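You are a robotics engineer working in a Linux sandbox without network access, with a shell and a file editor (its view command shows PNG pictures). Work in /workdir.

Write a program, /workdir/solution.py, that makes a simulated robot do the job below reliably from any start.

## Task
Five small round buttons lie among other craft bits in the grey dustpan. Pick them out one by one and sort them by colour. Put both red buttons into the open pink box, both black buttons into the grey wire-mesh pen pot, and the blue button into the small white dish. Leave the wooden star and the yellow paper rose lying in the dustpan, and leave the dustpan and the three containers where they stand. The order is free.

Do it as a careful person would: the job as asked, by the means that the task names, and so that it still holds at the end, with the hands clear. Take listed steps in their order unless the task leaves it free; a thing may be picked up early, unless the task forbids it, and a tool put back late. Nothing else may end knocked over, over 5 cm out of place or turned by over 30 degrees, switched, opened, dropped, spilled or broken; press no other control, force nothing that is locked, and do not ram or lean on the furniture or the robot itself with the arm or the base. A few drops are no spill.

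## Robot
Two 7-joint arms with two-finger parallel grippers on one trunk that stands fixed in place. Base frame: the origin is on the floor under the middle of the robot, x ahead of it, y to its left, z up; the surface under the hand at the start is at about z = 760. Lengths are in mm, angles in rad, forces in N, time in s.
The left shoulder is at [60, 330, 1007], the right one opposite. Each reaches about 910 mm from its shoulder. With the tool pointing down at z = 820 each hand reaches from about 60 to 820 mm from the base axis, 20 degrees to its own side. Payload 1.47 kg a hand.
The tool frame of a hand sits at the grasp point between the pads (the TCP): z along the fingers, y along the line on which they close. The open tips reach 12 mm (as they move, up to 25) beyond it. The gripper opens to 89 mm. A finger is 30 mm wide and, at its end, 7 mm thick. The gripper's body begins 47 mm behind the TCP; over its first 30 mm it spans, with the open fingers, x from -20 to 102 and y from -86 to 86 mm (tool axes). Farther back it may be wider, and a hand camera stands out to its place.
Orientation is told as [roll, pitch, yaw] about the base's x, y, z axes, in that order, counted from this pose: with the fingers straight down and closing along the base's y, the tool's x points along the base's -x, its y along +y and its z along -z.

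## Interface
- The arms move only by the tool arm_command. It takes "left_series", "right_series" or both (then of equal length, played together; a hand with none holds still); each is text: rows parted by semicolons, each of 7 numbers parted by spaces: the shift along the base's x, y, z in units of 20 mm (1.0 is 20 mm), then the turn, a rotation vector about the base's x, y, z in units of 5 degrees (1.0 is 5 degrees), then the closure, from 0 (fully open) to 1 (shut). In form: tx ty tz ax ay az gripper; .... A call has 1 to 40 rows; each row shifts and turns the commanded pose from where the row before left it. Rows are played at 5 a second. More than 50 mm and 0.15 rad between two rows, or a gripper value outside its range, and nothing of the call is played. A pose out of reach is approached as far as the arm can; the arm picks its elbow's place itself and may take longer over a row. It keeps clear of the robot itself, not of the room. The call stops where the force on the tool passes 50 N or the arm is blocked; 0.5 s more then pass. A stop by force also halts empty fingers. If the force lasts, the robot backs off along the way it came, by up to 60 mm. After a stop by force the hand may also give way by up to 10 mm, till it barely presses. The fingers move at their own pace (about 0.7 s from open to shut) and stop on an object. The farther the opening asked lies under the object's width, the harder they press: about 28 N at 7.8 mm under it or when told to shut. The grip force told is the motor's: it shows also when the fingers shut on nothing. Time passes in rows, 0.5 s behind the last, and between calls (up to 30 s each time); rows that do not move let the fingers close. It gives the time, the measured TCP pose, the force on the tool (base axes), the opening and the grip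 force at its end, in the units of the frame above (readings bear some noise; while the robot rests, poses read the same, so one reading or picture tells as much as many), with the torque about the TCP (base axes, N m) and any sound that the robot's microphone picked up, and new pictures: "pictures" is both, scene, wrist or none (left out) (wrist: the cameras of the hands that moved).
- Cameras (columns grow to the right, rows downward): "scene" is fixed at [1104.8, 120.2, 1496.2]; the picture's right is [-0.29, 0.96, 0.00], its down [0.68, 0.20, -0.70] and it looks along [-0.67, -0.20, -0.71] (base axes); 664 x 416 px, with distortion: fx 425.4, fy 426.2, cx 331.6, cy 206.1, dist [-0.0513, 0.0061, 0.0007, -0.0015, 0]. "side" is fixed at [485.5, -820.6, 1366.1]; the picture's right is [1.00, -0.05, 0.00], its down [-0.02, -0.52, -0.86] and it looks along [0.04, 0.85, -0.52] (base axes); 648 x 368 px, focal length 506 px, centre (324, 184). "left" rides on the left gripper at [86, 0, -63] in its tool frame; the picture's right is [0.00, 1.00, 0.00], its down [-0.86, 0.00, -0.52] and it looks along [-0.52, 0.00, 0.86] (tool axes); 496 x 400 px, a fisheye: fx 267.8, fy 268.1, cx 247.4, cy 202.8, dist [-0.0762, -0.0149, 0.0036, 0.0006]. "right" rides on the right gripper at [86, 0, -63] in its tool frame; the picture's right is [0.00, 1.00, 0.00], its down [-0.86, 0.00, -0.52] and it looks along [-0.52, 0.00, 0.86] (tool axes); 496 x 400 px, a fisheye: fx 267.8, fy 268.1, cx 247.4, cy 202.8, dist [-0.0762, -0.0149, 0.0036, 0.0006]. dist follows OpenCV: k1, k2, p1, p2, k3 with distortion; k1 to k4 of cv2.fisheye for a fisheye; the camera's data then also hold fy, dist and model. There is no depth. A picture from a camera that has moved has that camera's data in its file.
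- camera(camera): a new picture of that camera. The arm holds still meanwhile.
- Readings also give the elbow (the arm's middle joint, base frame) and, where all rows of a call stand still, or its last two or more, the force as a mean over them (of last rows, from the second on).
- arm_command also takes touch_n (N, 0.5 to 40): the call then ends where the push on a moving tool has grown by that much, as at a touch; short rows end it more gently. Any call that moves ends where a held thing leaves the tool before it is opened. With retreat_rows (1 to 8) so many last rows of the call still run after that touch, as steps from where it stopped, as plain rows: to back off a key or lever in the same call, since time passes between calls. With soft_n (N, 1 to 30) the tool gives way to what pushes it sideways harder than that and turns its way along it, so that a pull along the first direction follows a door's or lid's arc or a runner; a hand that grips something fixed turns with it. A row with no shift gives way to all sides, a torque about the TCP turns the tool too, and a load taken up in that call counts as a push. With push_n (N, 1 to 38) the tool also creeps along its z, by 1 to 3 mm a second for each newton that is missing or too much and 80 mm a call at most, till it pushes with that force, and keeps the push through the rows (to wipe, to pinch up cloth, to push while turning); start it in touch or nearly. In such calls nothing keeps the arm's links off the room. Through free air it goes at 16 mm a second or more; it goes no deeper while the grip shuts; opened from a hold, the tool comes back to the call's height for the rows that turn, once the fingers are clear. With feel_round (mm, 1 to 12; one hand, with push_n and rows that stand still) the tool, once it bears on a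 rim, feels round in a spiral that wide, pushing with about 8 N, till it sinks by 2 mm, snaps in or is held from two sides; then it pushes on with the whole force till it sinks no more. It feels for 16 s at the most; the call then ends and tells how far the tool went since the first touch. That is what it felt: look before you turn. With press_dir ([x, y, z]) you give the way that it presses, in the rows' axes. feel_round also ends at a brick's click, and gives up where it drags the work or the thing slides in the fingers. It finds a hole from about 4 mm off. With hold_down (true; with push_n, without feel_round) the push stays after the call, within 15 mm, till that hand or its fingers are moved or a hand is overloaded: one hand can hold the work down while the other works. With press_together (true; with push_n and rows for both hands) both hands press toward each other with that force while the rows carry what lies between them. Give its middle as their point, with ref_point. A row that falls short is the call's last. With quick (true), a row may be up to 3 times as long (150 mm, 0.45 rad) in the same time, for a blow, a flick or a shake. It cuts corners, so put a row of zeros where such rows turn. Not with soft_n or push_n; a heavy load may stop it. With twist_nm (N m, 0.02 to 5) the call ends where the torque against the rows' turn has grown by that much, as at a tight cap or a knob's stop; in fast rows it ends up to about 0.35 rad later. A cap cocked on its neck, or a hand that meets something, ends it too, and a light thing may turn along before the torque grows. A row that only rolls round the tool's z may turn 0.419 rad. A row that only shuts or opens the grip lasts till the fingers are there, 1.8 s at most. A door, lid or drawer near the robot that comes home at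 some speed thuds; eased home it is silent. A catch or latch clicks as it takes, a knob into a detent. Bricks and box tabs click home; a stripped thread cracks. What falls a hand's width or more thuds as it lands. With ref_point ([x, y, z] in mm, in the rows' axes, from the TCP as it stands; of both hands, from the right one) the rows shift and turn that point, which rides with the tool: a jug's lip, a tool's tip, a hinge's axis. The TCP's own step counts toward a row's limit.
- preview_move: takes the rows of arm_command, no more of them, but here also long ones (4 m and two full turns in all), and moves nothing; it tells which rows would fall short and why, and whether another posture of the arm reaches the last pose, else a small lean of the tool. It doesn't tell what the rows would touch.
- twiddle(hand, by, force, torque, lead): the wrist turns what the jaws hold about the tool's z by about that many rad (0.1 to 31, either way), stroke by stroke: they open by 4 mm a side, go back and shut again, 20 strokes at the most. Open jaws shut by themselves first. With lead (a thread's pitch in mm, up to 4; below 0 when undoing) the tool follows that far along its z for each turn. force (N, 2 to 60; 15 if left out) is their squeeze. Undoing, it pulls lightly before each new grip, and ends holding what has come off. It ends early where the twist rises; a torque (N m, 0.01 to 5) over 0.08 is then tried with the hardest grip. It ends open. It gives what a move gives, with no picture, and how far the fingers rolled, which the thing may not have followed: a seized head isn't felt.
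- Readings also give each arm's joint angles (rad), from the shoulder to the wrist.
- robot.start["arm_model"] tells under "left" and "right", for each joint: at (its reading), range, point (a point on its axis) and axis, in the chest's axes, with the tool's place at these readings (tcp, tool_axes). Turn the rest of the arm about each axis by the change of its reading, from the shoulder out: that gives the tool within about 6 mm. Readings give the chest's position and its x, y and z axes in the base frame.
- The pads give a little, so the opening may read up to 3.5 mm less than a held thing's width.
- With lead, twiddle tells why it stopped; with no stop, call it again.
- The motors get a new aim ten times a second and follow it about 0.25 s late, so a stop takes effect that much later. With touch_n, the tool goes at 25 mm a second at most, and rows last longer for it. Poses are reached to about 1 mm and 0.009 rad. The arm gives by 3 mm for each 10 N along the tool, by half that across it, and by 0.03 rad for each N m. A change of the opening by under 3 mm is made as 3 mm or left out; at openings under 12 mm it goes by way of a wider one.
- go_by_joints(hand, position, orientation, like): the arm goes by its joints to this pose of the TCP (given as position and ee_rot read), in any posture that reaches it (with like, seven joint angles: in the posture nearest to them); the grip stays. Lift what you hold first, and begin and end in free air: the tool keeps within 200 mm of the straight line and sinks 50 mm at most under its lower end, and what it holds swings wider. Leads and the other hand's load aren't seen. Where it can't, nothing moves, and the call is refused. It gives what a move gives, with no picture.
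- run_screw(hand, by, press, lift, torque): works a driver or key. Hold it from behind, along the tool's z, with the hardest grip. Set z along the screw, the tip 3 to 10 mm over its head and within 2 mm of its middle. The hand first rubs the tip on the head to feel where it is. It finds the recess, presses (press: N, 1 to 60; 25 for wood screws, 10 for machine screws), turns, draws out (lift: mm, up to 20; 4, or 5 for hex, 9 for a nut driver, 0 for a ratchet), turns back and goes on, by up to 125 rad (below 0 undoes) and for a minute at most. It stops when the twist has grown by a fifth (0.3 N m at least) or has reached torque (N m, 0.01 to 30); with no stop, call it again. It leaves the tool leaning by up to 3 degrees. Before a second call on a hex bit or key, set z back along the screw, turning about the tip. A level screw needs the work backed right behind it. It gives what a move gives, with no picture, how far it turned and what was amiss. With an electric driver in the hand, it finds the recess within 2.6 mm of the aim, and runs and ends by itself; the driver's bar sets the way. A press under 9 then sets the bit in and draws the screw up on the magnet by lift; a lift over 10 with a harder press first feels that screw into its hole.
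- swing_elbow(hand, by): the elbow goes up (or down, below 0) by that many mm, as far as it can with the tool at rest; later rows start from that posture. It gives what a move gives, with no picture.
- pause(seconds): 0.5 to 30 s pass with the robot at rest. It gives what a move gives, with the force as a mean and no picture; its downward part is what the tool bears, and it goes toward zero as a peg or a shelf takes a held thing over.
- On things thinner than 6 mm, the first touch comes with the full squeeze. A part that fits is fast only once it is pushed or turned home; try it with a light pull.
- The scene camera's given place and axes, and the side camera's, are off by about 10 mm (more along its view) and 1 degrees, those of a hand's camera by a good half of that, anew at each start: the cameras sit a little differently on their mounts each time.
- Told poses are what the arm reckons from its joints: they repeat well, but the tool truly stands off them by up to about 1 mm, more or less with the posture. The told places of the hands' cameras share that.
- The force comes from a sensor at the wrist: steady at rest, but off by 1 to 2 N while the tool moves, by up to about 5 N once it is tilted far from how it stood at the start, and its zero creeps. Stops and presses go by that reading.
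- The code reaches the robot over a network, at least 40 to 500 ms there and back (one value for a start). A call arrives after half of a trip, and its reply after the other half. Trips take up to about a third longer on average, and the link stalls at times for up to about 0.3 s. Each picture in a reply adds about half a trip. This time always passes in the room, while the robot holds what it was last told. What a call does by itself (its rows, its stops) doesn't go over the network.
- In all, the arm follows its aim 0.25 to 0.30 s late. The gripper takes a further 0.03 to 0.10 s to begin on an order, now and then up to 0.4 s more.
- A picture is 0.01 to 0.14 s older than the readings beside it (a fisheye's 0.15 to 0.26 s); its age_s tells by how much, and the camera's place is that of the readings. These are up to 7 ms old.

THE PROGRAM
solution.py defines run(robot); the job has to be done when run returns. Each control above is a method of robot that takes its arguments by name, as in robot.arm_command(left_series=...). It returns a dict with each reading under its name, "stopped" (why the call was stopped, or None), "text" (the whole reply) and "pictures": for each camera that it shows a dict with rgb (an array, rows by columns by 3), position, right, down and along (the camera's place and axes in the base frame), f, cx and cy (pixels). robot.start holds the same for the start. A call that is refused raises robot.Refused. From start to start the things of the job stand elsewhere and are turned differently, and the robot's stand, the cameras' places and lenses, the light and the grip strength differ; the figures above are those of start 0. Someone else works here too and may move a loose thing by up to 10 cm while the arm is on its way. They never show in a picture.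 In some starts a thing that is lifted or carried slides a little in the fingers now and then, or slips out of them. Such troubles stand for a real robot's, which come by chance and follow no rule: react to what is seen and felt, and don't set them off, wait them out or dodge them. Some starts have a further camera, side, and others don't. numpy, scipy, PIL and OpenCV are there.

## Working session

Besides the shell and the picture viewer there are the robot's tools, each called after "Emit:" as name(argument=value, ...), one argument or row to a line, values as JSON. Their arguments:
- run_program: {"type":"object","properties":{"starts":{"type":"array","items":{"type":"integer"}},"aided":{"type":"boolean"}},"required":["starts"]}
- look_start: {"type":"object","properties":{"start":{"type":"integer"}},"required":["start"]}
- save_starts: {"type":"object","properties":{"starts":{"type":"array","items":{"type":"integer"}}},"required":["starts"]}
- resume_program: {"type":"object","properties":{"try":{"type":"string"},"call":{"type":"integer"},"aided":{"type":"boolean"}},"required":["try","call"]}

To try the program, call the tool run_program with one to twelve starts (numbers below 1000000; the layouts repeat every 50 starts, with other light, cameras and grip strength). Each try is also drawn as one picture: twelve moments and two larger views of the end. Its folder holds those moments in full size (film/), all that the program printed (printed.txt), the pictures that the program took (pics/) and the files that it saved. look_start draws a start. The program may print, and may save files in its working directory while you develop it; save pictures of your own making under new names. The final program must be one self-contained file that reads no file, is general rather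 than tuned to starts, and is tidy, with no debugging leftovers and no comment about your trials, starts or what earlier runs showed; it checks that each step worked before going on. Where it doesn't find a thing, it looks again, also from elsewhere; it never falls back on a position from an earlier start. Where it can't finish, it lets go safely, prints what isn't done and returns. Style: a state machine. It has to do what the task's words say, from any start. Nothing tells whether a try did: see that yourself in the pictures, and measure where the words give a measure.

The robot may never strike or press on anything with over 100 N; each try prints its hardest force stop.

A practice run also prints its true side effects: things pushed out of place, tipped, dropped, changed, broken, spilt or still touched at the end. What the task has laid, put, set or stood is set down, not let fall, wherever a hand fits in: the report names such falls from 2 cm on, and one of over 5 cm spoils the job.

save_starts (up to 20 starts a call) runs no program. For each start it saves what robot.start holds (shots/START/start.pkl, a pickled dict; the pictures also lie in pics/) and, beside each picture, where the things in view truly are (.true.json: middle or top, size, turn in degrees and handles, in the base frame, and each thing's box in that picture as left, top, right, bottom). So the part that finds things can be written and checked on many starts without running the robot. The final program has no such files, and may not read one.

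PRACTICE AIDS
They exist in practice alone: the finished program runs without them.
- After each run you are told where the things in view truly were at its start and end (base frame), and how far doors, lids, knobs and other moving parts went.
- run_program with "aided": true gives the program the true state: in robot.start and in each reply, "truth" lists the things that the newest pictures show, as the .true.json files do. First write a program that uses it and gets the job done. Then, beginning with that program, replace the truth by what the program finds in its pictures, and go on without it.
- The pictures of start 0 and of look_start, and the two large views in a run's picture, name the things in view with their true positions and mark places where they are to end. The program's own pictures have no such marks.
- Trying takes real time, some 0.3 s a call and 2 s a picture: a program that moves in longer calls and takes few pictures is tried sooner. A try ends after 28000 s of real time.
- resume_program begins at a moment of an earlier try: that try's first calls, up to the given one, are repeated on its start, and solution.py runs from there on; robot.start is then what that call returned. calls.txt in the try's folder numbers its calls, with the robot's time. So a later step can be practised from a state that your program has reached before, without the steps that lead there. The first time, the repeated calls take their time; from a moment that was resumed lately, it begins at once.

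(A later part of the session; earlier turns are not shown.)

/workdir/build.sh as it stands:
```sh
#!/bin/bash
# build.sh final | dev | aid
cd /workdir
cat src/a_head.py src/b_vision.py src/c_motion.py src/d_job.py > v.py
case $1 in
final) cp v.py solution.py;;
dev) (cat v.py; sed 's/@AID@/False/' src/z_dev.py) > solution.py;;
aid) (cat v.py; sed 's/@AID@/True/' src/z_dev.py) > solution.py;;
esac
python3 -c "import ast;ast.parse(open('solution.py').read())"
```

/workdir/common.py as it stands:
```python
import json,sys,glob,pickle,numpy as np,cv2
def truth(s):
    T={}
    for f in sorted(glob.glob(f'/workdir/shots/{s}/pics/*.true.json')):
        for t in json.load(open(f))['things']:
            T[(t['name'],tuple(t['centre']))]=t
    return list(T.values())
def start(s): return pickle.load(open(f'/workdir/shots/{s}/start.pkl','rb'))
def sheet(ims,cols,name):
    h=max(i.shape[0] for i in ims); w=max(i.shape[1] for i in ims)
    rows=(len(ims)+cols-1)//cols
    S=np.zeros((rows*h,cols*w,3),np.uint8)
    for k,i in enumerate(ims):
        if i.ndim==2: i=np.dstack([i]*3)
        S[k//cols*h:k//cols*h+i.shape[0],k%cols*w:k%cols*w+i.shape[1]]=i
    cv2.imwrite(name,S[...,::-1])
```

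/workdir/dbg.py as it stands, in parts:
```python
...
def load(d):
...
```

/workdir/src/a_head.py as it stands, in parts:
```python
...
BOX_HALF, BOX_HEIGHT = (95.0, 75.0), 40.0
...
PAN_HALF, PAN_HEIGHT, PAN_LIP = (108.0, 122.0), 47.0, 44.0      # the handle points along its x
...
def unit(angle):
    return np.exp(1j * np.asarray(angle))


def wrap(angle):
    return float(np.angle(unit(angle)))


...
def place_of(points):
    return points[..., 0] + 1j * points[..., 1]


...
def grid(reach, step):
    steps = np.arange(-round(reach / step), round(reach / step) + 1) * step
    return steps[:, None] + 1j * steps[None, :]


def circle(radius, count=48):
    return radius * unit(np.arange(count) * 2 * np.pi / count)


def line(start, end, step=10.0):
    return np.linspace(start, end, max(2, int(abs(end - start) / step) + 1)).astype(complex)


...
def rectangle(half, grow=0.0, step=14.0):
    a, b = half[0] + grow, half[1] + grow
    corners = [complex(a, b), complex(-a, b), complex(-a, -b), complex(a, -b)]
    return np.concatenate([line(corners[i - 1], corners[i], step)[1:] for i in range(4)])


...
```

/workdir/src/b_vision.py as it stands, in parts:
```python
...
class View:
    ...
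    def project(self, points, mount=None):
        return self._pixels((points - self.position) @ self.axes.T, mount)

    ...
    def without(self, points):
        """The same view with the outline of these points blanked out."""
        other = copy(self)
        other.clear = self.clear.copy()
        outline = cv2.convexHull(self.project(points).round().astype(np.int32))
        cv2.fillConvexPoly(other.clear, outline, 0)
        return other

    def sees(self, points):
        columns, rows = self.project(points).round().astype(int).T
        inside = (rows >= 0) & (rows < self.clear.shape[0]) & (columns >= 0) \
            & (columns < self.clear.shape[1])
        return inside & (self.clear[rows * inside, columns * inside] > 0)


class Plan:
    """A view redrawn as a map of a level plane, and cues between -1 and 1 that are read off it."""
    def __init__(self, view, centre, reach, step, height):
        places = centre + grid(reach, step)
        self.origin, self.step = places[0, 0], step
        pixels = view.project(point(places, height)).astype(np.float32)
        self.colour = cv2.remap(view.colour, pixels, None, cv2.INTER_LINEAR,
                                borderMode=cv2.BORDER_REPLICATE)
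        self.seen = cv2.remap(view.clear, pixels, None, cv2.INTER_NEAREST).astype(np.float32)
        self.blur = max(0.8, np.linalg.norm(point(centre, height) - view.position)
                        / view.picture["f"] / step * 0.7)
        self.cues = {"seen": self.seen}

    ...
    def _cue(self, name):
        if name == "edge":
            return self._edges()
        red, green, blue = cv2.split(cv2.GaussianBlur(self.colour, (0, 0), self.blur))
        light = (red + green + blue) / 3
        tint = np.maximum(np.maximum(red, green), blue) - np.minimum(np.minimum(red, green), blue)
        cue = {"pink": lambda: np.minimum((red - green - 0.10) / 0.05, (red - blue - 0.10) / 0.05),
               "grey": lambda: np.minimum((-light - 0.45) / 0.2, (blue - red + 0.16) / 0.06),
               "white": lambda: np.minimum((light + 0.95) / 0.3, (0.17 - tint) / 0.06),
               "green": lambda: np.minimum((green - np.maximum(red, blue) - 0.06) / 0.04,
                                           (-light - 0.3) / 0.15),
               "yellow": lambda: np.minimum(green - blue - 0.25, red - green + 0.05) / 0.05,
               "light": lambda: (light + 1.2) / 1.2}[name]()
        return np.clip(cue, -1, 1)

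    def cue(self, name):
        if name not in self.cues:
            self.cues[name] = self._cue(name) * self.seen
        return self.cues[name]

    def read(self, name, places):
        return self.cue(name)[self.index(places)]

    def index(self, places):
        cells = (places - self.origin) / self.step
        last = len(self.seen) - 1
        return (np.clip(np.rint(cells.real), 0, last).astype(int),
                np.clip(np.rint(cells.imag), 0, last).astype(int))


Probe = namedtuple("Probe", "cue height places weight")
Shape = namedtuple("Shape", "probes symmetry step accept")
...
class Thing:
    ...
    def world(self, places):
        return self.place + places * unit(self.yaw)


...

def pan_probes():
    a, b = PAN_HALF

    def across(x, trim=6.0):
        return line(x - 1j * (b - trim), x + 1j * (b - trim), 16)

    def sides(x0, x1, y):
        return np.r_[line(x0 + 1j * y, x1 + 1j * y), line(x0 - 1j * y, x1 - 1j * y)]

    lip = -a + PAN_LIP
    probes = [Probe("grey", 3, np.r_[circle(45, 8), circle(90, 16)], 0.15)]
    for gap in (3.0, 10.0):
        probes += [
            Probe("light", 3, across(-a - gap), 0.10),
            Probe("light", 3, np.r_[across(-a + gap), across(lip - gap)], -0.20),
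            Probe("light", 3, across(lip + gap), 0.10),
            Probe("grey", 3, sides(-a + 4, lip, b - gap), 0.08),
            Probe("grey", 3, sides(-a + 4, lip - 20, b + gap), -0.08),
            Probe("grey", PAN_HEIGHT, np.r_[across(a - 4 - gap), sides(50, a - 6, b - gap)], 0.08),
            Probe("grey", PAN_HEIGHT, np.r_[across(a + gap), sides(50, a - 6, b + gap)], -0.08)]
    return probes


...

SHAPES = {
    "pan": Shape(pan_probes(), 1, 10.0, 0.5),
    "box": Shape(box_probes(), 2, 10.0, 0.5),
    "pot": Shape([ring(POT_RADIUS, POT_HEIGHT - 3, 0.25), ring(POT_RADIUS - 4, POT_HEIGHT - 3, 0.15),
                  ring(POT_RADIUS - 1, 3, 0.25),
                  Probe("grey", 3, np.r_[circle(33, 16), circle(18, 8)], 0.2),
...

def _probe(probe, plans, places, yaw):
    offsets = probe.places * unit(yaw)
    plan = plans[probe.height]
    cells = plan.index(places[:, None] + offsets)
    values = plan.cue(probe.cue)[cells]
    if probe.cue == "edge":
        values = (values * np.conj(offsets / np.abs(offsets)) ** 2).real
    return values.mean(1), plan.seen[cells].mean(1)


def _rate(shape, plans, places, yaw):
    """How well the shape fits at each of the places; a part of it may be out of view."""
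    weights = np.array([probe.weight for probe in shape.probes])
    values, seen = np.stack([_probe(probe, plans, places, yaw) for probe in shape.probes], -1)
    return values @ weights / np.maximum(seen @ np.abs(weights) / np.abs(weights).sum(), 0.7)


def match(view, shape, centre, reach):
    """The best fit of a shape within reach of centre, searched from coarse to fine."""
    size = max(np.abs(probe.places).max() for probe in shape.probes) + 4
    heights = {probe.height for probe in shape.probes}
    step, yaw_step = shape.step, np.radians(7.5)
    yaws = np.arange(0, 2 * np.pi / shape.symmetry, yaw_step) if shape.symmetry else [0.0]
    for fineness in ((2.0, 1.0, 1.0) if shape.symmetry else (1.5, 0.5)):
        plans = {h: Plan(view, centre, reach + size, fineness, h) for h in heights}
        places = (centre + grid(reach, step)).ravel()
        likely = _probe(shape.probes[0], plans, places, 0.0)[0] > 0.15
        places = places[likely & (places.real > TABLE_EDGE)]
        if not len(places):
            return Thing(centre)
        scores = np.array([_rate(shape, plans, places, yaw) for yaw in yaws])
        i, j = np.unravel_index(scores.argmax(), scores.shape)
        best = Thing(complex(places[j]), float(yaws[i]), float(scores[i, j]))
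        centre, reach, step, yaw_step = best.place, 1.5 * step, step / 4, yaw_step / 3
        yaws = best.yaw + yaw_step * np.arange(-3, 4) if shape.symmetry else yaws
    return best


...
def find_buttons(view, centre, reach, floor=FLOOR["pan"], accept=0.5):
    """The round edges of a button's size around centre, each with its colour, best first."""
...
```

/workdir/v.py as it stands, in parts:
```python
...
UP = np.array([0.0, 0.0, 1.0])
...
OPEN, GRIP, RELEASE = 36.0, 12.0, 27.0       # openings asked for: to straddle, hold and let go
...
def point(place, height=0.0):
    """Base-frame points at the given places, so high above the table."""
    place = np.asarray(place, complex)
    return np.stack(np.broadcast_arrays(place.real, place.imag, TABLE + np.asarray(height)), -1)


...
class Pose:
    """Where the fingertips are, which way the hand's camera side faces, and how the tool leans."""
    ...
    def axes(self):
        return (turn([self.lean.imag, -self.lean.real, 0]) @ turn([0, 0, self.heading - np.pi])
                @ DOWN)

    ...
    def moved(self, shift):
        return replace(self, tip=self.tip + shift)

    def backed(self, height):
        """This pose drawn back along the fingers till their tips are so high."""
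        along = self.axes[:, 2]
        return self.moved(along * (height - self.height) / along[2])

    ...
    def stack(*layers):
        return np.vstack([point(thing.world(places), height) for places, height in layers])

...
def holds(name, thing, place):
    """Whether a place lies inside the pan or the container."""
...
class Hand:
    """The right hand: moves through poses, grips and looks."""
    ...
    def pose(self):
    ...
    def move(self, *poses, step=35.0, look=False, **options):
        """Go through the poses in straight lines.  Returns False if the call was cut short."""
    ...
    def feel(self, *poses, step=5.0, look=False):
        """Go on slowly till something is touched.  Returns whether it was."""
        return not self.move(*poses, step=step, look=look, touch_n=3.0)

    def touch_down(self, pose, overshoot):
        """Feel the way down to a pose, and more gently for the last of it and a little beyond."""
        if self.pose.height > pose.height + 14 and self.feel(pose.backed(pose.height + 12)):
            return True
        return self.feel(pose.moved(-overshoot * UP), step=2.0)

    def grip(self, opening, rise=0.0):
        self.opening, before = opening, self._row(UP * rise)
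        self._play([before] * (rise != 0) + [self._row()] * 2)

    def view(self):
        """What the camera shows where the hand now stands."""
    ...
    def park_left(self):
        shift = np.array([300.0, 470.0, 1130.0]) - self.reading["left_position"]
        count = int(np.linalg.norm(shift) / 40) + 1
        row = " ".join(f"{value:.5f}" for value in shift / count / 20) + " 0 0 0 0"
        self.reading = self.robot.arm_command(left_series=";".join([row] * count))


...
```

View /workdir/pics/a.png

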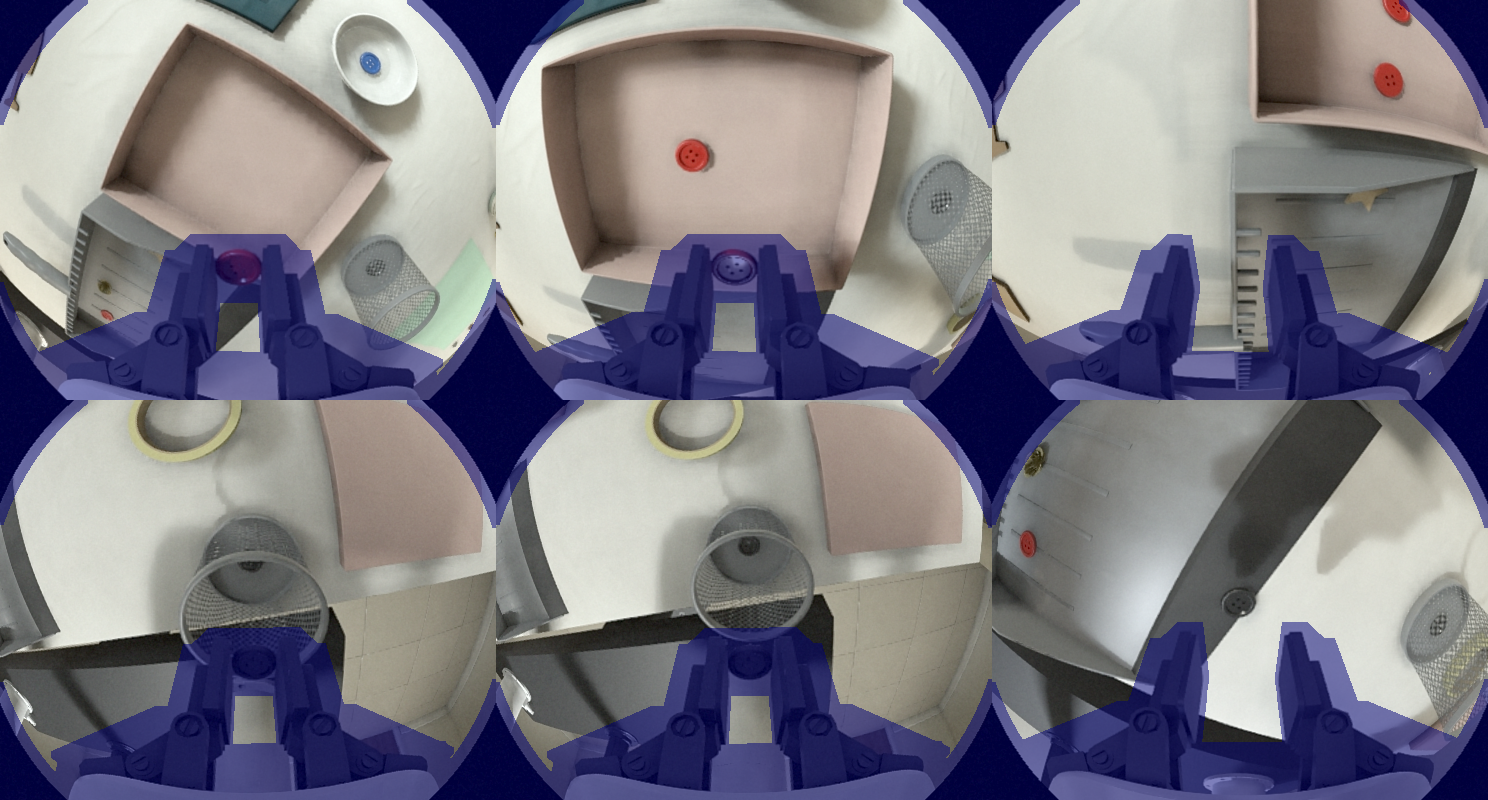

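```bash
cd /workdir && cat > x_lip.py <<'EOF'

def run(robot):
    h=Hand(robot); h.park_left()
    def tr():
        r=robot.camera(camera='scene'); return [(t['centre'],t['tilt']) for t in r['truth'] if t['name']=='button']
    h.opening=0.0
    L=0.35j
    h.move(Pose(point(330-110j,40),np.pi/2,L))
    out=[]
    for y in (-110,-80,-72,-64,-56,-48,-40,-32,-26,-20,-14,-8):
        p=Pose(point(340+1j*y,14),np.pi/2,L)
        h.move(p,step=10); h.feel(p.moved(-16*UP),step=1.5)
        t=h.pose.tip; out.append((round(t[1]-14*np.cos(.35)+84,1),round(t[2]-760-14*np.sin(.35),1)))
        h.move(p.moved(4*UP),step=10)
    print('profile',out)
    # drag the black button at (370,19) toward the lip
    b=min(tr(),key=lambda b:abs(complex(*b[0][:2])-(370+19j))); p0=complex(*b[0][:2])
    p=Pose(point(p0,30),np.pi/2); h.move(h.pose.moved(20*UP),p); h.feel(p.moved(-30*UP),step=2); print('top',h.pose.tip.round(1))
    q=h.pose
    h.move(q.moved([0,-25,0]),step=3,push_n=3.0); print('after drag',h.pose.tip.round(1),h.reading['right_force'],h.reading['stopped'])
    h.move(h.pose.moved(30*UP),look=True); print([(t['centre'],t['tilt']) for t in h.reading['truth'] if t['name'] in('button','dustpan')])
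    # pick the red one, release it 52 above the table in the box
    p=Pose(point(430+79j,3.5),0.8); h.opening=OPEN
    h.move(h.pose.backed(70),p.backed(70)); h.touch_down(p,6); h.grip(GRIP); h.move(h.pose.backed(70)); h.move(Pose(point(590+29j,70),.6),Pose(point(590+29j,53),.6)); print(h.holding,h.pose.tip.round(1))
    h.grip(OPEN); h.move(h.pose.backed(125),look=True)
    # pick the blue one, put it on the table, drag it there
    p=Pose(point(430+9j,3.5),0.8)
    h.move(p.backed(125),p.backed(40)); h.touch_down(p,6); h.grip(GRIP); h.move(h.pose.backed(60)); p=Pose(point(430-150j,0),0.8); h.move(p.backed(60)); h.touch_down(p,4); h.grip(RELEASE); h.move(p.backed(30)); h.grip(0.0)
    h.feel(p,step=2); print('top',h.pose.tip.round(1)); h.move(h.pose.moved([25,0,0]),step=3,push_n=3.0); print('after drag',h.pose.tip.round(1),h.reading['right_force'],h.reading['stopped'])
    h.move(h.pose.moved(60*UP),look=True); print([(t['centre'],t['tilt']) for t in h.reading['truth'] if t['name'] in('button','dustpan')])
EOF
cat v.py x_lip.py > solution.py
```

```text
(no output)
```

Emit:
run_program(
  starts=[54],
  aided=true,
)

```text
start 54: the program ran to its end; ended at 116 s after 65 calls; force stops 0; side effects: none; picture: runs/009_start54/film.png
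truly, at the start (base frame, mm): button middle [430.0, 79.0, 765.0], turned -90.0 degrees; gift box middle [590.0, 29.0, 780.0], turned -90.0 degrees; button middle [310.0, 79.0, 765.0], turned -90.0 degrees; button middle [310.0, 9.0, 766.0], turned -90.0 degrees; pen pot middle [262.0, -277.0, 809.0], turned -154.0 degrees; button middle [370.0, 19.0, 766.0], turned -90.0 degrees; button middle [430.0, 9.0, 766.0], turned -90.0 degrees; bead dish middle [567.0, -137.0, 775.0], turned -8.0 degrees; rolled paper rose middle [370.0, 94.0, 769.0], turned -90.0 degrees; dustpan middle [370.0, 87.0, 792.0], turned -90.0 degrees; wooden star middle [470.0, 47.0, 766.0], turned -90.0 degrees; masking tape roll middle [420.0, -300.0, 769.0], turned -90.0 degrees
truly, at the end (base frame, mm): button middle [397.0, 27.0, 766.0], turned -90.0 degrees; gift box middle [590.0, 29.0, 780.0], turned -90.0 degrees; button middle [310.0, 80.0, 765.0], turned -90.0 degrees; button middle [310.0, 10.0, 766.0], turned -90.0 degrees; pen pot middle [262.0, -277.0, 809.0], turned -154.0 degrees; button middle [370.0, -4.0, 766.0], turned -90.0 degrees; button middle [428.0, 13.0, 766.0], turned -81.0 degrees; bead dish middle [567.0, -137.0, 775.0], turned -8.0 degrees; masking tape roll middle [420.0, -300.0, 769.0], turned -90.0 degrees; wooden star middle [470.0, 48.0, 766.0], turned -90.0 degrees; dustpan middle [369.0, 88.0, 792.0], turned -90.0 degrees; rolled paper rose middle [370.0, 95.0, 769.0], turned -90.0 degrees; green paper sheet middle [650.0, -368.0, 762.0], its own corners [[541.0, -223.0, 761.0], [549.0, -518.0, 770.0], [759.0, -511.0, 774.0], [751.0, -217.0, 761.0]], 100% lying open; gift box lid middle [340.0, -500.0, 768.0], turned -90.0 degrees; glue bottle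 middle [825.0, -225.0, 824.0], turned -105.0 degrees; glue bottle cap middle [825.0, -225.0, 880.0], turned -105.0 degrees
profile [(np.float64(-38.9), np.float64(-0.1)), (np.float64(-8.5), np.float64(-0.1)), (np.float64(-1.0), np.float64(-0.2)), (np.float64(7.5), np.float64(1.2)), (np.float64(15.4), np.float64(2.7)), (np.float64(22.4), np.float64(3.8)), (np.float64(30.4), np.float64(5.2)), (np.float64(39.3), np.float64(6.6)), (np.float64(45.3), np.float64(5.1)), (np.float64(50.7), np.float64(4.2)), (np.float64(57.1), np.float64(4.3)), (np.float64(63.1), np.float64(4.0))]
top [369.7  19.2 767. ]
after drag [369.9  -5.1 767. ] [-0.3, 0.8, 4.1] None
[([430.0, 79.0, 765.0], 0), ([310.0, 79.0, 765.0], 0), ([310.0, 9.0, 766.0], 0), ([370.0, -4.0, 766.0], 0), ([430.0, 9.0, 766.0], 0), ([370.0, 87.0, 792.0], 0)]
False [589.7  28.7 813.4]
top [ 429.9 -150.2  759.9]
after drag [ 454.8 -150.3  759.6] [-1.5, -0.5, 2.5] None
[([397.0, 27.0, 766.0], 0), ([310.0, 80.0, 765.0], 0), ([310.0, 10.0, 766.0], 0), ([370.0, -4.0, 766.0], 0), ([428.0, 13.0, 766.0], 0), ([369.0, 88.0, 792.0], 0)]
```

```bash
cd /workdir && tail -32 runs/009_start54/calls.txt | cut -c1-260; ls runs/009_start54 runs/009_start54/film | head -30
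```

```text
34 54.8 s arm_command
35 55.8 s arm_command
36 56.9 s arm_command
37 58.9 s arm_command
38 59.9 s arm_command
39 60.2 s camera
40 62.1 s arm_command
41 65.9 s arm_command
42 68.5 s arm_command
43 70.0 s arm_command
44 72.5 s arm_command
45 75.8 s arm_command
46 78.1 s arm_command
47 79.6 s arm_command
48 80.9 s arm_command
49 83.1 s arm_command
50 84.6 s arm_command
51 86.5 s arm_command
52 89.1 s arm_command
53 91.0 s arm_command
54 93.2 s arm_command
55 94.9 s arm_command
56 96.2 s arm_command
57 98.0 s arm_command
58 100.9 s arm_command
59 103.5 s arm_command
60 104.9 s arm_command
61 106.0 s arm_command
62 107.5 s arm_command
63 111.4 s arm_command
64 114.1 s arm_command
65 115.7 s arm_command
runs/009_start54:
calls.txt
film
film.png
pics
printed.txt
solution.py

runs/009_start54/film:
00_0s.png
01_12s.png
02_23s.png
03_30s.png
04_41s.png
05_52s.png
06_60s.png
07_72s.png
08_85s.png
09_91s.png
10_103s.png
11_116s.png
```

View /workdir/runs/009_start54/film.png

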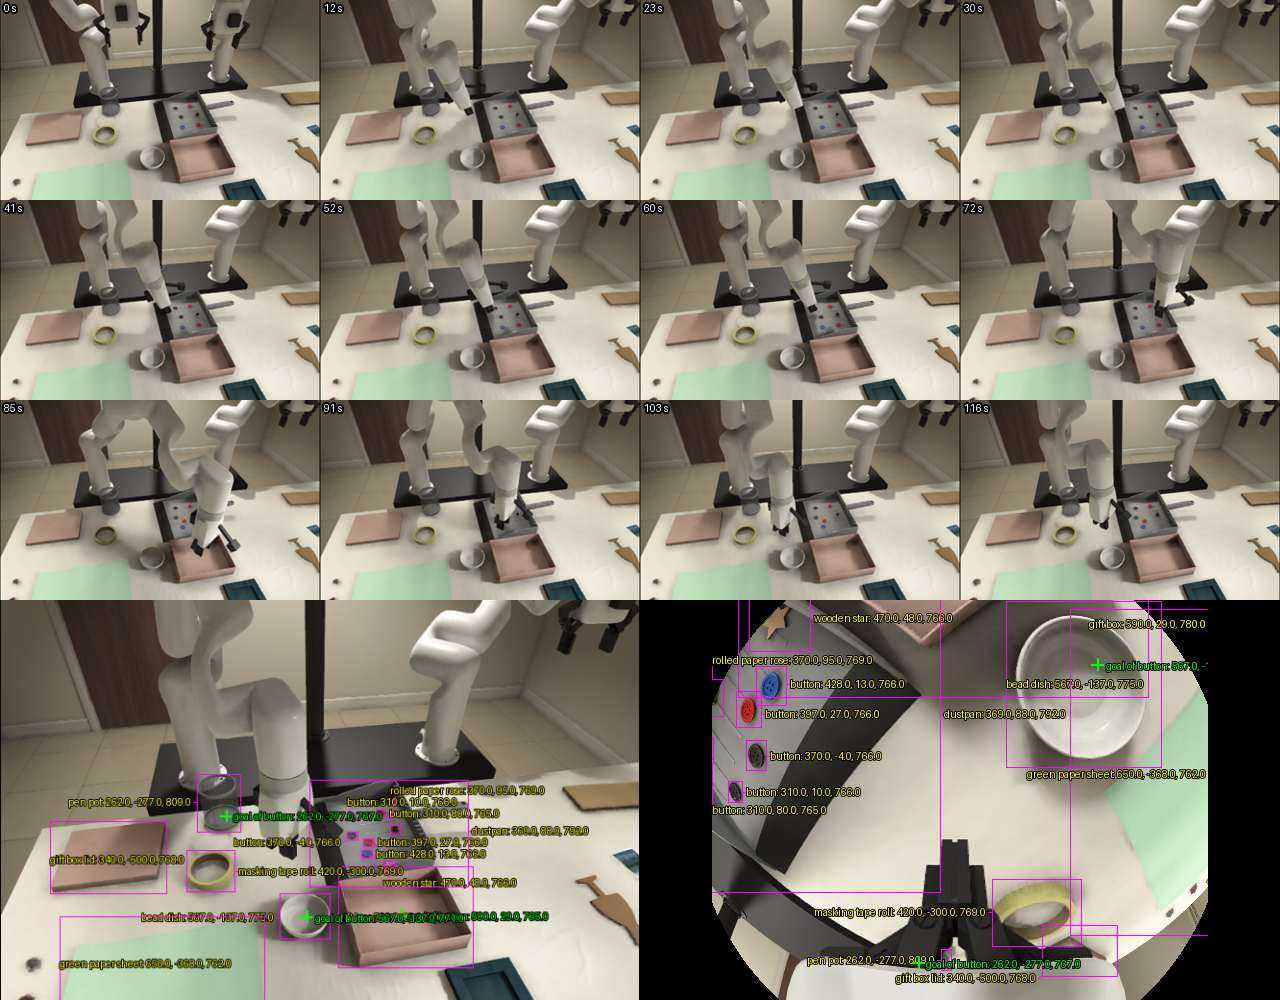

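```bash
cd /workdir && python3 - <<'EOF'
import pickle,glob,numpy as np
for d in sorted(glob.glob('runs/008*'))+['runs/006_start1']:
    L=pickle.load(open(d+'/log.pkl','rb'))['log']
    B0=[complex(*b[:2]) for b in L[0]['B']]; pan=L[0]['T']['pan'][0]
    seen=list(B0); out=[]
    for i,e in enumerate(L):
        for b in e['B']:
            p=complex(*b[:2])
            if abs(p-pan)<150 and b[2]<775 and min(abs(p-q) for q in seen)>8: seen.append(p); out.append((i,e['state'],b))
    print(d,out)
EOF
```

```text
runs/008_start43 []
runs/008_start54 []
runs/008_start67 [(70, 'carry', [302.0, -111.0, 763.0, 8]), (130, 'grasp', [301.0, -119.0, 763.0, 5]), (233, 'reach', [300.0, -131.0, 762.0, 0])]
runs/008_start74 []
runs/008_start78 []
runs/008_start85 [(48, 'carry', [397.0, -123.0, 764.0, 9]), (124, 'grasp', [398.0, -131.0, 763.0, 5])]
runs/006_start1 []
```

```bash
cd /workdir && cat > t_but.py <<'EOF'
from dbg import *
import importlib,sys
runs=sorted(sum([glob.glob('runs/'+a+'*') for a in sys.argv[1:]],[]))
R=[]
for d in runs:
    for V in load(d):
        if V.e['state'] in('survey',): continue
        r=V.e['r']; c=complex(*r['right_position'][:2]); hgt=r['right_position'][2]-785
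        B=[(complex(*b[:2]),b[2]-760,b[3]) for b in V.e['B']]
        close=V.e['state']=='reach'
        det=v.find_buttons(V,c,30 if close else 170,accept=0.3)
        T={k:v.Thing(*t) for k,t in V.e['T'].items()}
        def where(p):
            for n in('pot','dish','box','pan'):
                if n in T and v.holds(n,T[n],p): return n
            return 'table'
        def crop(p):
            P=v.Plan(V,p,20,1.0,6); q=V.project(v.point(p+v.grid(20,1.0),6)).astype(np.float32)
            return cv2.remap(V.picture['rgb'],q,None,cv2.INTER_LINEAR)
        for b in det:
            e=min([abs(b.place-p) for p,z,t in B if z<15]+[99])
            R.append(dict(run=V.run,i=V.i,true=e<6,e=e,score=b.score,col=b.colour,where=where(b.place),h=hgt,close=close,im=crop(b.place),dist=abs(b.place-c),p=b.place,state=V.e['state']))
        for p,z,t in B:
            if z<15 and abs(p-c)<(25 if close else 160) and V.sees(v.point(p+v.circle(12,8),6)).all() and min([abs(b.place-p) for b in det]+[99])>6:
                R.append(dict(run=V.run,i=V.i,true=True,e=0,score=0,col='none',where=where(p),h=hgt,close=close,im=crop(p),dist=abs(p-c),p=p,state=V.e['state']))
pickle.dump(R,open('but.pkl','wb'))
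import collections
G=collections.defaultdict(list)
for r in R: G[(r['true'],r['where'],r['col'])].append(r['score'])
for k in sorted(G): print(k,len(G[k]),np.percentile(G[k],[0,10,50,90,100]).round(2))
EOF
time python3 t_but.py 006 008
```

```text
(False, 'box', 'black') 37 [0.3  0.31 0.35 0.45 0.52]
(False, 'box', 'glare') 271 [0.3  0.31 0.34 0.42 0.58]
(False, 'box', 'red') 1 [0.74 0.74 0.74 0.74 0.74]
(False, 'dish', 'black') 54 [0.3  0.31 0.34 0.43 0.46]
(False, 'dish', 'glare') 43 [0.3  0.3  0.32 0.35 0.37]
(False, 'pan', 'black') 625 [0.3  0.31 0.35 0.42 0.63]
(False, 'pan', 'glare') 1644 [0.3  0.31 0.36 0.47 0.61]
(False, 'pot', 'black') 32 [0.3  0.31 0.38 0.4  0.79]
(False, 'pot', 'glare') 184 [0.3  0.31 0.33 0.44 0.54]
(False, 'table', 'black') 744 [0.3  0.31 0.37 0.56 0.97]
(False, 'table', 'blue') 169 [0.3  0.31 0.33 0.38 0.45]
(False, 'table', 'glare') 2995 [0.3  0.31 0.35 0.49 0.77]
(True, 'box', 'blue') 21 [0.43 0.51 0.9  0.93 0.95]
(True, 'box', 'none') 2 [0. 0. 0. 0. 0.]
(True, 'box', 'red') 131 [0.34 0.9  0.95 0.97 0.98]
(True, 'dish', 'blue') 43 [0.45 0.85 0.95 0.97 0.97]
(True, 'pan', 'black') 116 [0.36 0.62 0.96 0.97 0.98]
(True, 'pan', 'blue') 53 [0.44 0.89 0.94 0.95 0.96]
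(True, 'pan', 'glare') 26 [0.59 0.66 0.73 0.78 0.8 ]
(True, 'pan', 'none') 1 [0. 0. 0. 0. 0.]
(True, 'pan', 'red') 125 [0.49 0.82 0.95 0.97 0.97]
(True, 'pot', 'black') 92 [0.3  0.46 0.86 0.98 0.98]
(True, 'pot', 'glare') 2 [0.31 0.31 0.32 0.34 0.34]
(True, 'pot', 'none') 8 [0. 0. 0. 0. 0.]
(True, 'table', 'black') 56 [0.31 0.45 0.7  0.85 0.97]
(True, 'table', 'blue') 3 [0.84 0.84 0.87 0.88 0.89]
(True, 'table', 'glare') 2 [0.48 0.5  0.59 0.68 0.7 ]
(True, 'table', 'none') 1 [0. 0. 0. 0. 0.]
real	0m19.180s
user	0m18.717s
sys	0m1.079s
```

```bash
cd /workdir && cat > t_but2.py <<'EOF'
from common import *
R=pickle.load(open('but.pkl','rb'))
def tile(r):
    im=cv2.resize((255*(r['im']/255.)**.7).astype(np.uint8),(82,82),interpolation=cv2.INTER_CUBIC)
    im=np.vstack([im,np.zeros((12,82,3),np.uint8)])
    cv2.putText(im,'%s%.2f %s.%d'%(r['col'][:3:2],r['score'],r['run'][9:],r['i']),(0,91),0,.3,(255,255,0),1); return im
rng=np.random.default_rng(0)
def pick(L,n): 
    L=sorted(L,key=lambda r:-r['score']); return [L[i] for i in np.unique(np.linspace(0,len(L)-1,n).astype(int))]
F=sorted([r for r in R if not r['true'] and r['col']!='glare'],key=lambda r:-r['score'])
F=F[:18]+pick([r for r in F[18:] if r['score']>.5],18)
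Fg=pick([r for r in R if not r['true'] and r['col']=='glare' and r['score']>.55],18)
Tl=pick([r for r in R if r['true'] and r['score']<.75 and r['where']!='pot'],36)
Tp=pick([r for r in R if r['true'] and r['score']<.75 and r['where']=='pot'],18)
sheet([tile(r) for r in F+Fg+Tl+Tp],18,'pics/a.png')
EOF
python3 t_but2.py
```

```text
(no output)
```

View /workdir/pics/a.png

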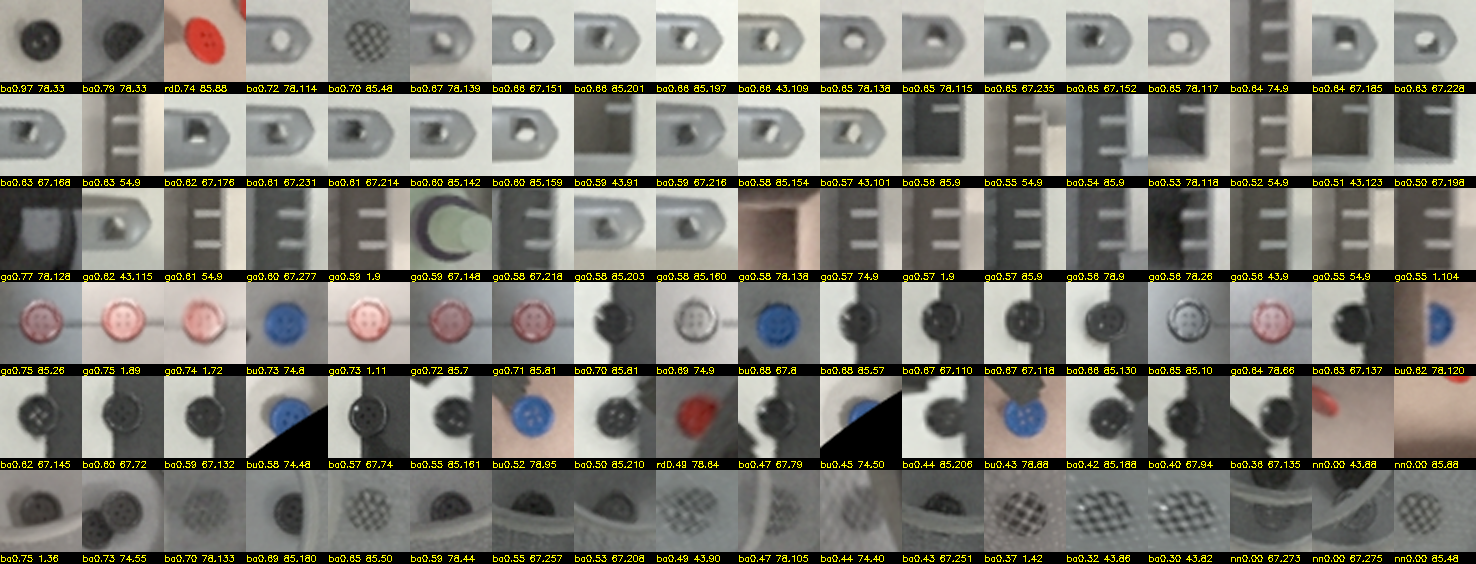

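```bash
cd /workdir && cat > t_col.py <<'EOF'
from dbg import *
for d in sorted(glob.glob('runs/008*'))+['runs/006_start1']:
    Vs=load(d); o={k:[] for k in('floor','wall','table','lip','pan','black')}
    for V in Vs:
        T={k:v.Thing(*t) for k,t in V.e['T'].items()}
        def s(k,P):
            ok=V.sees(P)&(np.linalg.norm(P-V.position,axis=1)<420); q=V.project(P)[ok].round().astype(int); o[k]+=list(V.colour[q[:,1],q[:,0]])
        s('floor',v.point(T['box'].world(v.circle(40,8)),2)); s('wall',v.point(T['box'].world(v.rectangle(v.BOX_HALF,0,30)),25))
        s('table',v.point(T['pan'].world(v.line(-125-80j,-125+80j,30))))
        s('lip',v.point(T['pan'].world(v.line(-88-80j,-88+80j,30)),3)); s('pan',v.point(T['pan'].world(v.line(-45-80j,-45+80j,30)),3))
    print(d[-7:],end=' ')
    for k in('floor','wall','table'):
        c=np.array(o[k]); print(k,'rg',np.percentile(c[:,0]-c[:,1],[15,50,85]).round(2),'rb',np.percentile(c[:,0]-c[:,2],[15,50,85]).round(2),end=' ')
    print('\n        ',*[(k,np.percentile(np.array(o[k]).mean(1),[15,50,85]).round(2).tolist()) for k in('table','lip','pan')])
EOF
python3 t_col.py | sed 's/0\.\([0-9]\)/.\1/g' | cut -c1-230
```

```text
start43 floor rg [.12 .13 .14] rb [.1  .11 .13] wall rg [.12 .15 .26] rb [.09 .15 .33] table rg [-.01 -.01  0.  ] rb [-.06 -.05 -.02] 
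         ('table', [-.31, -.21, -.13]) ('lip', [-1.72, -1.63, -1.49]) ('pan', [-.7, -.59, -.45])
start54 floor rg [.18 .18 .19] rb [.17 .18 .19] wall rg [.14 .19 .27] rb [.14 .2  .33] table rg [.03 .04 .04] rb [.01 .02 .02] 
         ('table', [-.24, -.2, -.16]) ('lip', [-1.83, -1.68, -1.57]) ('pan', [-.58, -.52, -.43])
start67 floor rg [.2  .22 .28] rb [.21 .23 .34] wall rg [.16 .2  .25] rb [.16 .22 .29] table rg [.03 .04 .05] rb [.01 .02 .03] 
         ('table', [-.1, -.01, .03]) ('lip', [-1.57, -1.4, -1.2]) ('pan', [-.89, -.8, -.71])
start74 floor rg [.16 .17 .2 ] rb [.16 .17 .22] wall rg [.16 .22 .26] rb [.17 .24 .33] table rg [.01 .01 .02] rb [-.01 -0.    .01] 
         ('table', [-.26, -.17, -.11]) ('lip', [-1.69, -1.54, -1.42]) ('pan', [-.56, -.48, -.39])
start78 floor rg [.15 .16 .17] rb [.2  .21 .23] wall rg [.13 .17 .24] rb [.18 .24 .33] table rg [0.   .01 .02] rb [.03 .04 .05] 
         ('table', [-.3, -.21, -.12]) ('lip', [-1.77, -1.66, -1.49]) ('pan', [-.76, -.67, -.53])
start85 floor rg [.18 .19 .2 ] rb [.23 .24 .25] wall rg [.12 .19 .25] rb [.15 .23 .31] table rg [0.   .01 .02] rb [-.06 -.03 -.01] 
         ('table', [-.1, -.01, .03]) ('lip', [-1.46, -1.32, -1.18]) ('pan', [-.59, -.49, -.4])
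_start1 floor rg [.16 .16 .17] rb [.16 .17 .18] wall rg [.14 .18 .25] rb [.15 .19 .32] table rg [.01 .01 .02] rb [-.01 -0.    .01] 
         ('table', [-.14, -.01, .01]) ('lip', [-1.7, -1.55, -1.39]) ('pan', [-.86, -.73, -.6])
```

```bash
cd /workdir && python3 - <<'EOF'
p='src/b_vision.py'; s=open(p).read()
a=s.index('def pan_probes():'); b=s.index('SHAPES = {')
s=s[:a]+'''def wall(cue, start, end, height, weight):
    """Probes on both sides of a wall that runs anticlockwise round a thing.

    The outline is the wall's top for a camera on its inner side, and its foot otherwise.
    """
    outward = -1j * unit(np.angle(end - start))
    return [Probe(cue, level, line(start, end, 15) - side * gap * outward, side * weight / 4,
                  facing * outward)
            for level, facing in ((height, -1), (2, 1)) for gap in (2.5, 10.0) for side in (1, -1)]


def pan_probes():
    a, b = PAN_HALF
    lip = -a + PAN_LIP
    probes = [Probe("grey", 2, np.r_[circle(45, 8), circle(90, 16)], 0.15)]
    for x, height, darker in ((-a, 2, 1), (lip, 6, -1)):
        across = line(x - 1j * (b - 6), x + 1j * (b - 6), 16)
        probes += [Probe("light", height, across - side * darker * gap, side * 0.1)
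                   for gap in (2.5, 10.0) for side in (1, -1)]
    for y in (-b, b):
        order = 1 if y < 0 else -1
        probes += wall("grey", *(np.array([4 - a, lip]) + 1j * y)[::order], 6, 0.16)
        probes += wall("grey", *(np.array([50, a - 6]) + 1j * y)[::order], PAN_HEIGHT, 0.12)
    return probes + wall("grey", a - 1j * (b - 6), a + 1j * (b - 6), PAN_HEIGHT, 0.16)


def box_probes():
    a, b = BOX_HALF
    corners = [complex(a, b), complex(-a, b), complex(-a, -b), complex(a, -b)]
    probes = [Probe("pink", 2, circle(45, 12), 0.12)]
    for start, end in zip(corners, np.roll(corners, -1)):
        trim = 8 * unit(np.angle(end - start))
        probes += wall("pink", start + trim, end - trim, BOX_HEIGHT, 0.22)
    return probes


'''+s[b:]
s=s.replace('''Probe = namedtuple("Probe", "cue height places weight")''','''Probe = namedtuple("Probe", "cue height places weight facing", defaults=[0])''')
a=s.index('def _probe('); b=s.index('def match(')
s=s[:a]+'''def _probe(probe, plans, places, yaw):
    """For each place: the mean cue under a probe, the share of it in view, and whether it applies."""
    offsets = probe.places * unit(yaw)
    plan = plans[probe.height]
    cells = plan.index(places[:, None] + offsets)
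    values = plan.cue(probe.cue)[cells]
    if probe.cue == "edge":
        values = (values * np.conj(offsets / np.abs(offsets)) ** 2).real
    applies = ((plan.eye - places - offsets[0]) * np.conj(probe.facing * unit(yaw))).real >= 0
    return values.mean(1) * applies, plan.seen[cells].mean(1) * applies, applies


def _rate(shape, plans, places, yaw):
    """How well the shape fits at each of the places; a part of it may be out of view."""
    weights = np.array([probe.weight for probe in shape.probes])
    values, seen, applies = np.stack([_probe(p, plans, places, yaw) for p in shape.probes], -1)
    return values @ weights / np.maximum(seen @ np.abs(weights), 0.7 * applies @ np.abs(weights))


'''+s[b:]
s=s.replace("self.origin, self.step = places[0, 0], step","self.origin, self.step, self.eye = places[0, 0], step, place_of(view.position)")
s=s.replace("np.minimum((red - green - 0.10) / 0.05, (red - blue - 0.10) / 0.05)","np.minimum((red - green - 0.09) / 0.03, (red - blue - 0.03) / 0.05)")
open(p,'w').write(s)
EOF
./build.sh dev
cat > t_match.py <<'EOF'
from dbg import *
import sys,collections
from multiprocessing import Pool
names=sys.argv[1].split(','); runs=sorted(sum([glob.glob('runs/'+a+'*') for a in sys.argv[2:]],[]))
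def job(d):
    cv2.setNumThreads(1); R=[]; last=[]
    for V in load(d):
        c=complex(*V.e['r']['right_position'][:2]); key=np.r_[V.position,V.axes[0]*100]
        if any(np.abs(key-k).max()<15 for k in last): continue
        last.append(key)
        T={k:v.Thing(*t) for k,t in V.e['T'].items()}
        for n in names:
            dist=abs(T[n].place-c)
            if dist>330: continue
            W=V
            if n=='dish':
                pot=T['pot'].world(v.circle(44,24)); W=V.without(np.vstack([v.point(pot),v.point(pot,98)]))
            t=v.match(W,v.SHAPES[n],T[n].place+3+2j,125); near=v.match(W,v.SHAPES[n],T[n].place+3+2j,10)
            sym=v.SHAPES[n].symmetry
            R.append(dict(run=V.run,i=V.i,n=n,dist=dist,score=t.score,err=abs(t.place-T[n].place),yerr=abs(v.wrap((t.yaw-T[n].yaw)*sym)/max(sym,1))*57.3,near=near.score,nerr=abs(near.place-T[n].place),state=V.e['state'],h=V.e['r']['right_position'][2]-785))
    return R
R=sum(Pool(2).map(job,runs,1),[]); pickle.dump(R,open('match.pkl','wb'))
P=lambda x,q:np.percentile(x,q).round(2).tolist() if len(x) else ''
for n in names:
    for lab,f in(('central',lambda r:r['dist']<90 and r['state']!='survey'),('aside',lambda r:r['dist']>=90 and r['state']!='survey'),('survey',lambda r:r['state']=='survey')):
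        L=[r for r in R if r['n']==n and f(r)]; ok=[r for r in L if r['err']<12 and r['yerr']<8]; bad=[r for r in L if r not in ok]
        print(n,lab,'ok',len(ok),P([r['score'] for r in ok],[0,10,50]),'err',P([r['err'] for r in ok],[50,90,100]),'| bad',len(bad),P([r['score'] for r in bad],[50,90,100]),'gain',P([r['score']-r['near'] for r in bad],[50,90,100]))
EOF
time python3 t_match.py pan,box,pot,dish 006 008
```

```text
pan central ok 65 [0.35, 0.42, 0.51] err [2.29, 4.72, 8.04] | bad 22 [0.38, 0.43, 0.45] gain [0.0, 0.02, 0.31]
pan aside ok 110 [0.28, 0.37, 0.46] err [2.74, 7.67, 11.96] | bad 67 [0.3, 0.45, 0.55] gain [0.01, 0.08, 0.2]
pan survey ok 17 [0.39, 0.43, 0.48] err [1.59, 6.07, 9.35] | bad 9 [0.36, 0.43, 0.44] gain [0.0, 0.05, 0.09]
box central ok 38 [0.72, 0.86, 0.96] err [2.0, 3.15, 8.08] | bad 0  gain 
box aside ok 108 [0.33, 0.49, 0.86] err [2.06, 3.65, 10.76] | bad 82 [0.25, 0.57, 0.7] gain [0.02, 0.27, 0.33]
box survey ok 20 [0.42, 0.7, 0.89] err [1.84, 3.29, 4.83] | bad 2 [0.12, 0.21, 0.23] gain [0.12, 0.21, 0.23]
pot central ok 31 [0.0, 0.49, 0.59] err [1.8, 3.54, 10.92] | bad 0  gain 
pot aside ok 111 [0.0, 0.0, 0.52] err [4.12, 9.51, 11.77] | bad 59 [0.03, 0.38, 0.6] gain [0.0, 0.19, 0.36]
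pot survey ok 17 [0.22, 0.56, 0.67] err [3.2, 6.76, 7.62] | bad 2 [0.4, 0.51, 0.54] gain [0.12, 0.24, 0.27]
dish central ok 22 [0.48, 0.61, 0.68] err [1.58, 2.47, 3.91] | bad 0  gain 
dish aside ok 65 [0.0, 0.0, 0.74] err [2.69, 3.74, 5.85] | bad 37 [0.39, 0.55, 0.67] gain [0.15, 0.41, 0.5]
dish survey ok 14 [0.0, 0.21, 0.78] err [2.06, 3.29, 3.61] | bad 3 [0.47, 0.63, 0.67] gain [0.16, 0.4, 0.46]
real	1m43.144s
user	2m59.746s
sys	0m2.395s
```

```bash
cd /workdir && cat > t_pot.py <<'EOF'
from dbg import *
from multiprocessing import Pool
runs=sorted(glob.glob('runs/008*'))+['runs/006_start1']
P,ring,circle=v.Probe,v.ring,v.circle
def shape(h,r1=40,r2=36,w=(.25,.15,.25,.2,-.15),hb=3,rb=39):
    return v.Shape([P('grey',3,np.r_[circle(33,16),circle(18,8)],w[3]),ring(r1,h,w[0]),ring(r2,h,w[1]),ring(rb,hb,w[2]),P('grey',3,circle(50,24),w[4])],0,2.0,.45)
S={'old':v.SHAPES['pot'],'95':shape(95),'96.5':shape(96.5),'98':shape(98),'96.5b':shape(96.5,40.5,35.5),'96.5w':shape(96.5,w=(.2,.15,.35,.2,-.1)),'hb1':shape(96.5,hb=1,rb=40),'hb5':shape(96.5,hb=5,rb=39)}
def job(d):
    cv2.setNumThreads(1); R=[]; last=[]
    for V in load(d):
        c=complex(*V.e['r']['right_position'][:2]); key=np.r_[V.position,V.axes[0]*100]
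        if any(np.abs(key-k).max()<15 for k in last): continue
        last.append(key); p=V.e['T']['pot'][0]
        if V.sees(v.point(p+circle(40,8),98)).mean()<.7 or abs(p-c)>330: continue
        R.append([abs(p-c)]+[x for k in S for t in [v.match(V,S[k],p+3+2j,30)] for x in (t.score,abs(t.place-p) if t.score else 99)])
    return R
R=np.array(sum(Pool(2).map(job,runs,1),[]))
for j,k in enumerate(S):
    print('%6s'%k,*[(int(m.sum()),np.percentile(R[m,1+2*j],[0,10,50]).round(2).tolist(),np.percentile(R[m,2+2*j],[50,90,100]).round(1).tolist()) for m in (R[:,0]<90,R[:,0]>=90)])
EOF
time python3 t_pot.py
```

```text
   old (26, [0.46, 0.49, 0.59], [1.8, 3.7, 10.9]) (45, [0.44, 0.51, 0.61], [6.5, 10.2, 22.8])
    95 (26, [0.46, 0.49, 0.59], [1.8, 3.7, 10.9]) (45, [0.44, 0.51, 0.61], [6.5, 10.2, 22.8])
  96.5 (26, [0.49, 0.52, 0.6], [1.3, 3.3, 10.3]) (45, [0.44, 0.5, 0.62], [5.4, 8.5, 22.8])
    98 (26, [0.5, 0.54, 0.61], [1.1, 3.1, 10.7]) (45, [0.42, 0.51, 0.63], [3.5, 6.4, 23.3])
 96.5b (26, [0.47, 0.51, 0.59], [1.7, 3.3, 12.1]) (45, [0.44, 0.49, 0.62], [2.5, 8.1, 19.1])
 96.5w (26, [0.53, 0.55, 0.62], [1.4, 3.2, 10.2]) (45, [0.47, 0.52, 0.62], [4.6, 9.2, 11.5])
   hb1 (26, [0.48, 0.53, 0.61], [2.1, 3.2, 11.8]) (45, [0.41, 0.5, 0.63], [2.2, 7.9, 12.0])
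   hb5 (26, [0.49, 0.54, 0.62], [1.4, 2.8, 12.2]) (45, [0.46, 0.53, 0.64], [5.6, 8.6, 22.8])
real	0m8.439s
user	0m15.156s
sys	0m0.669s
```

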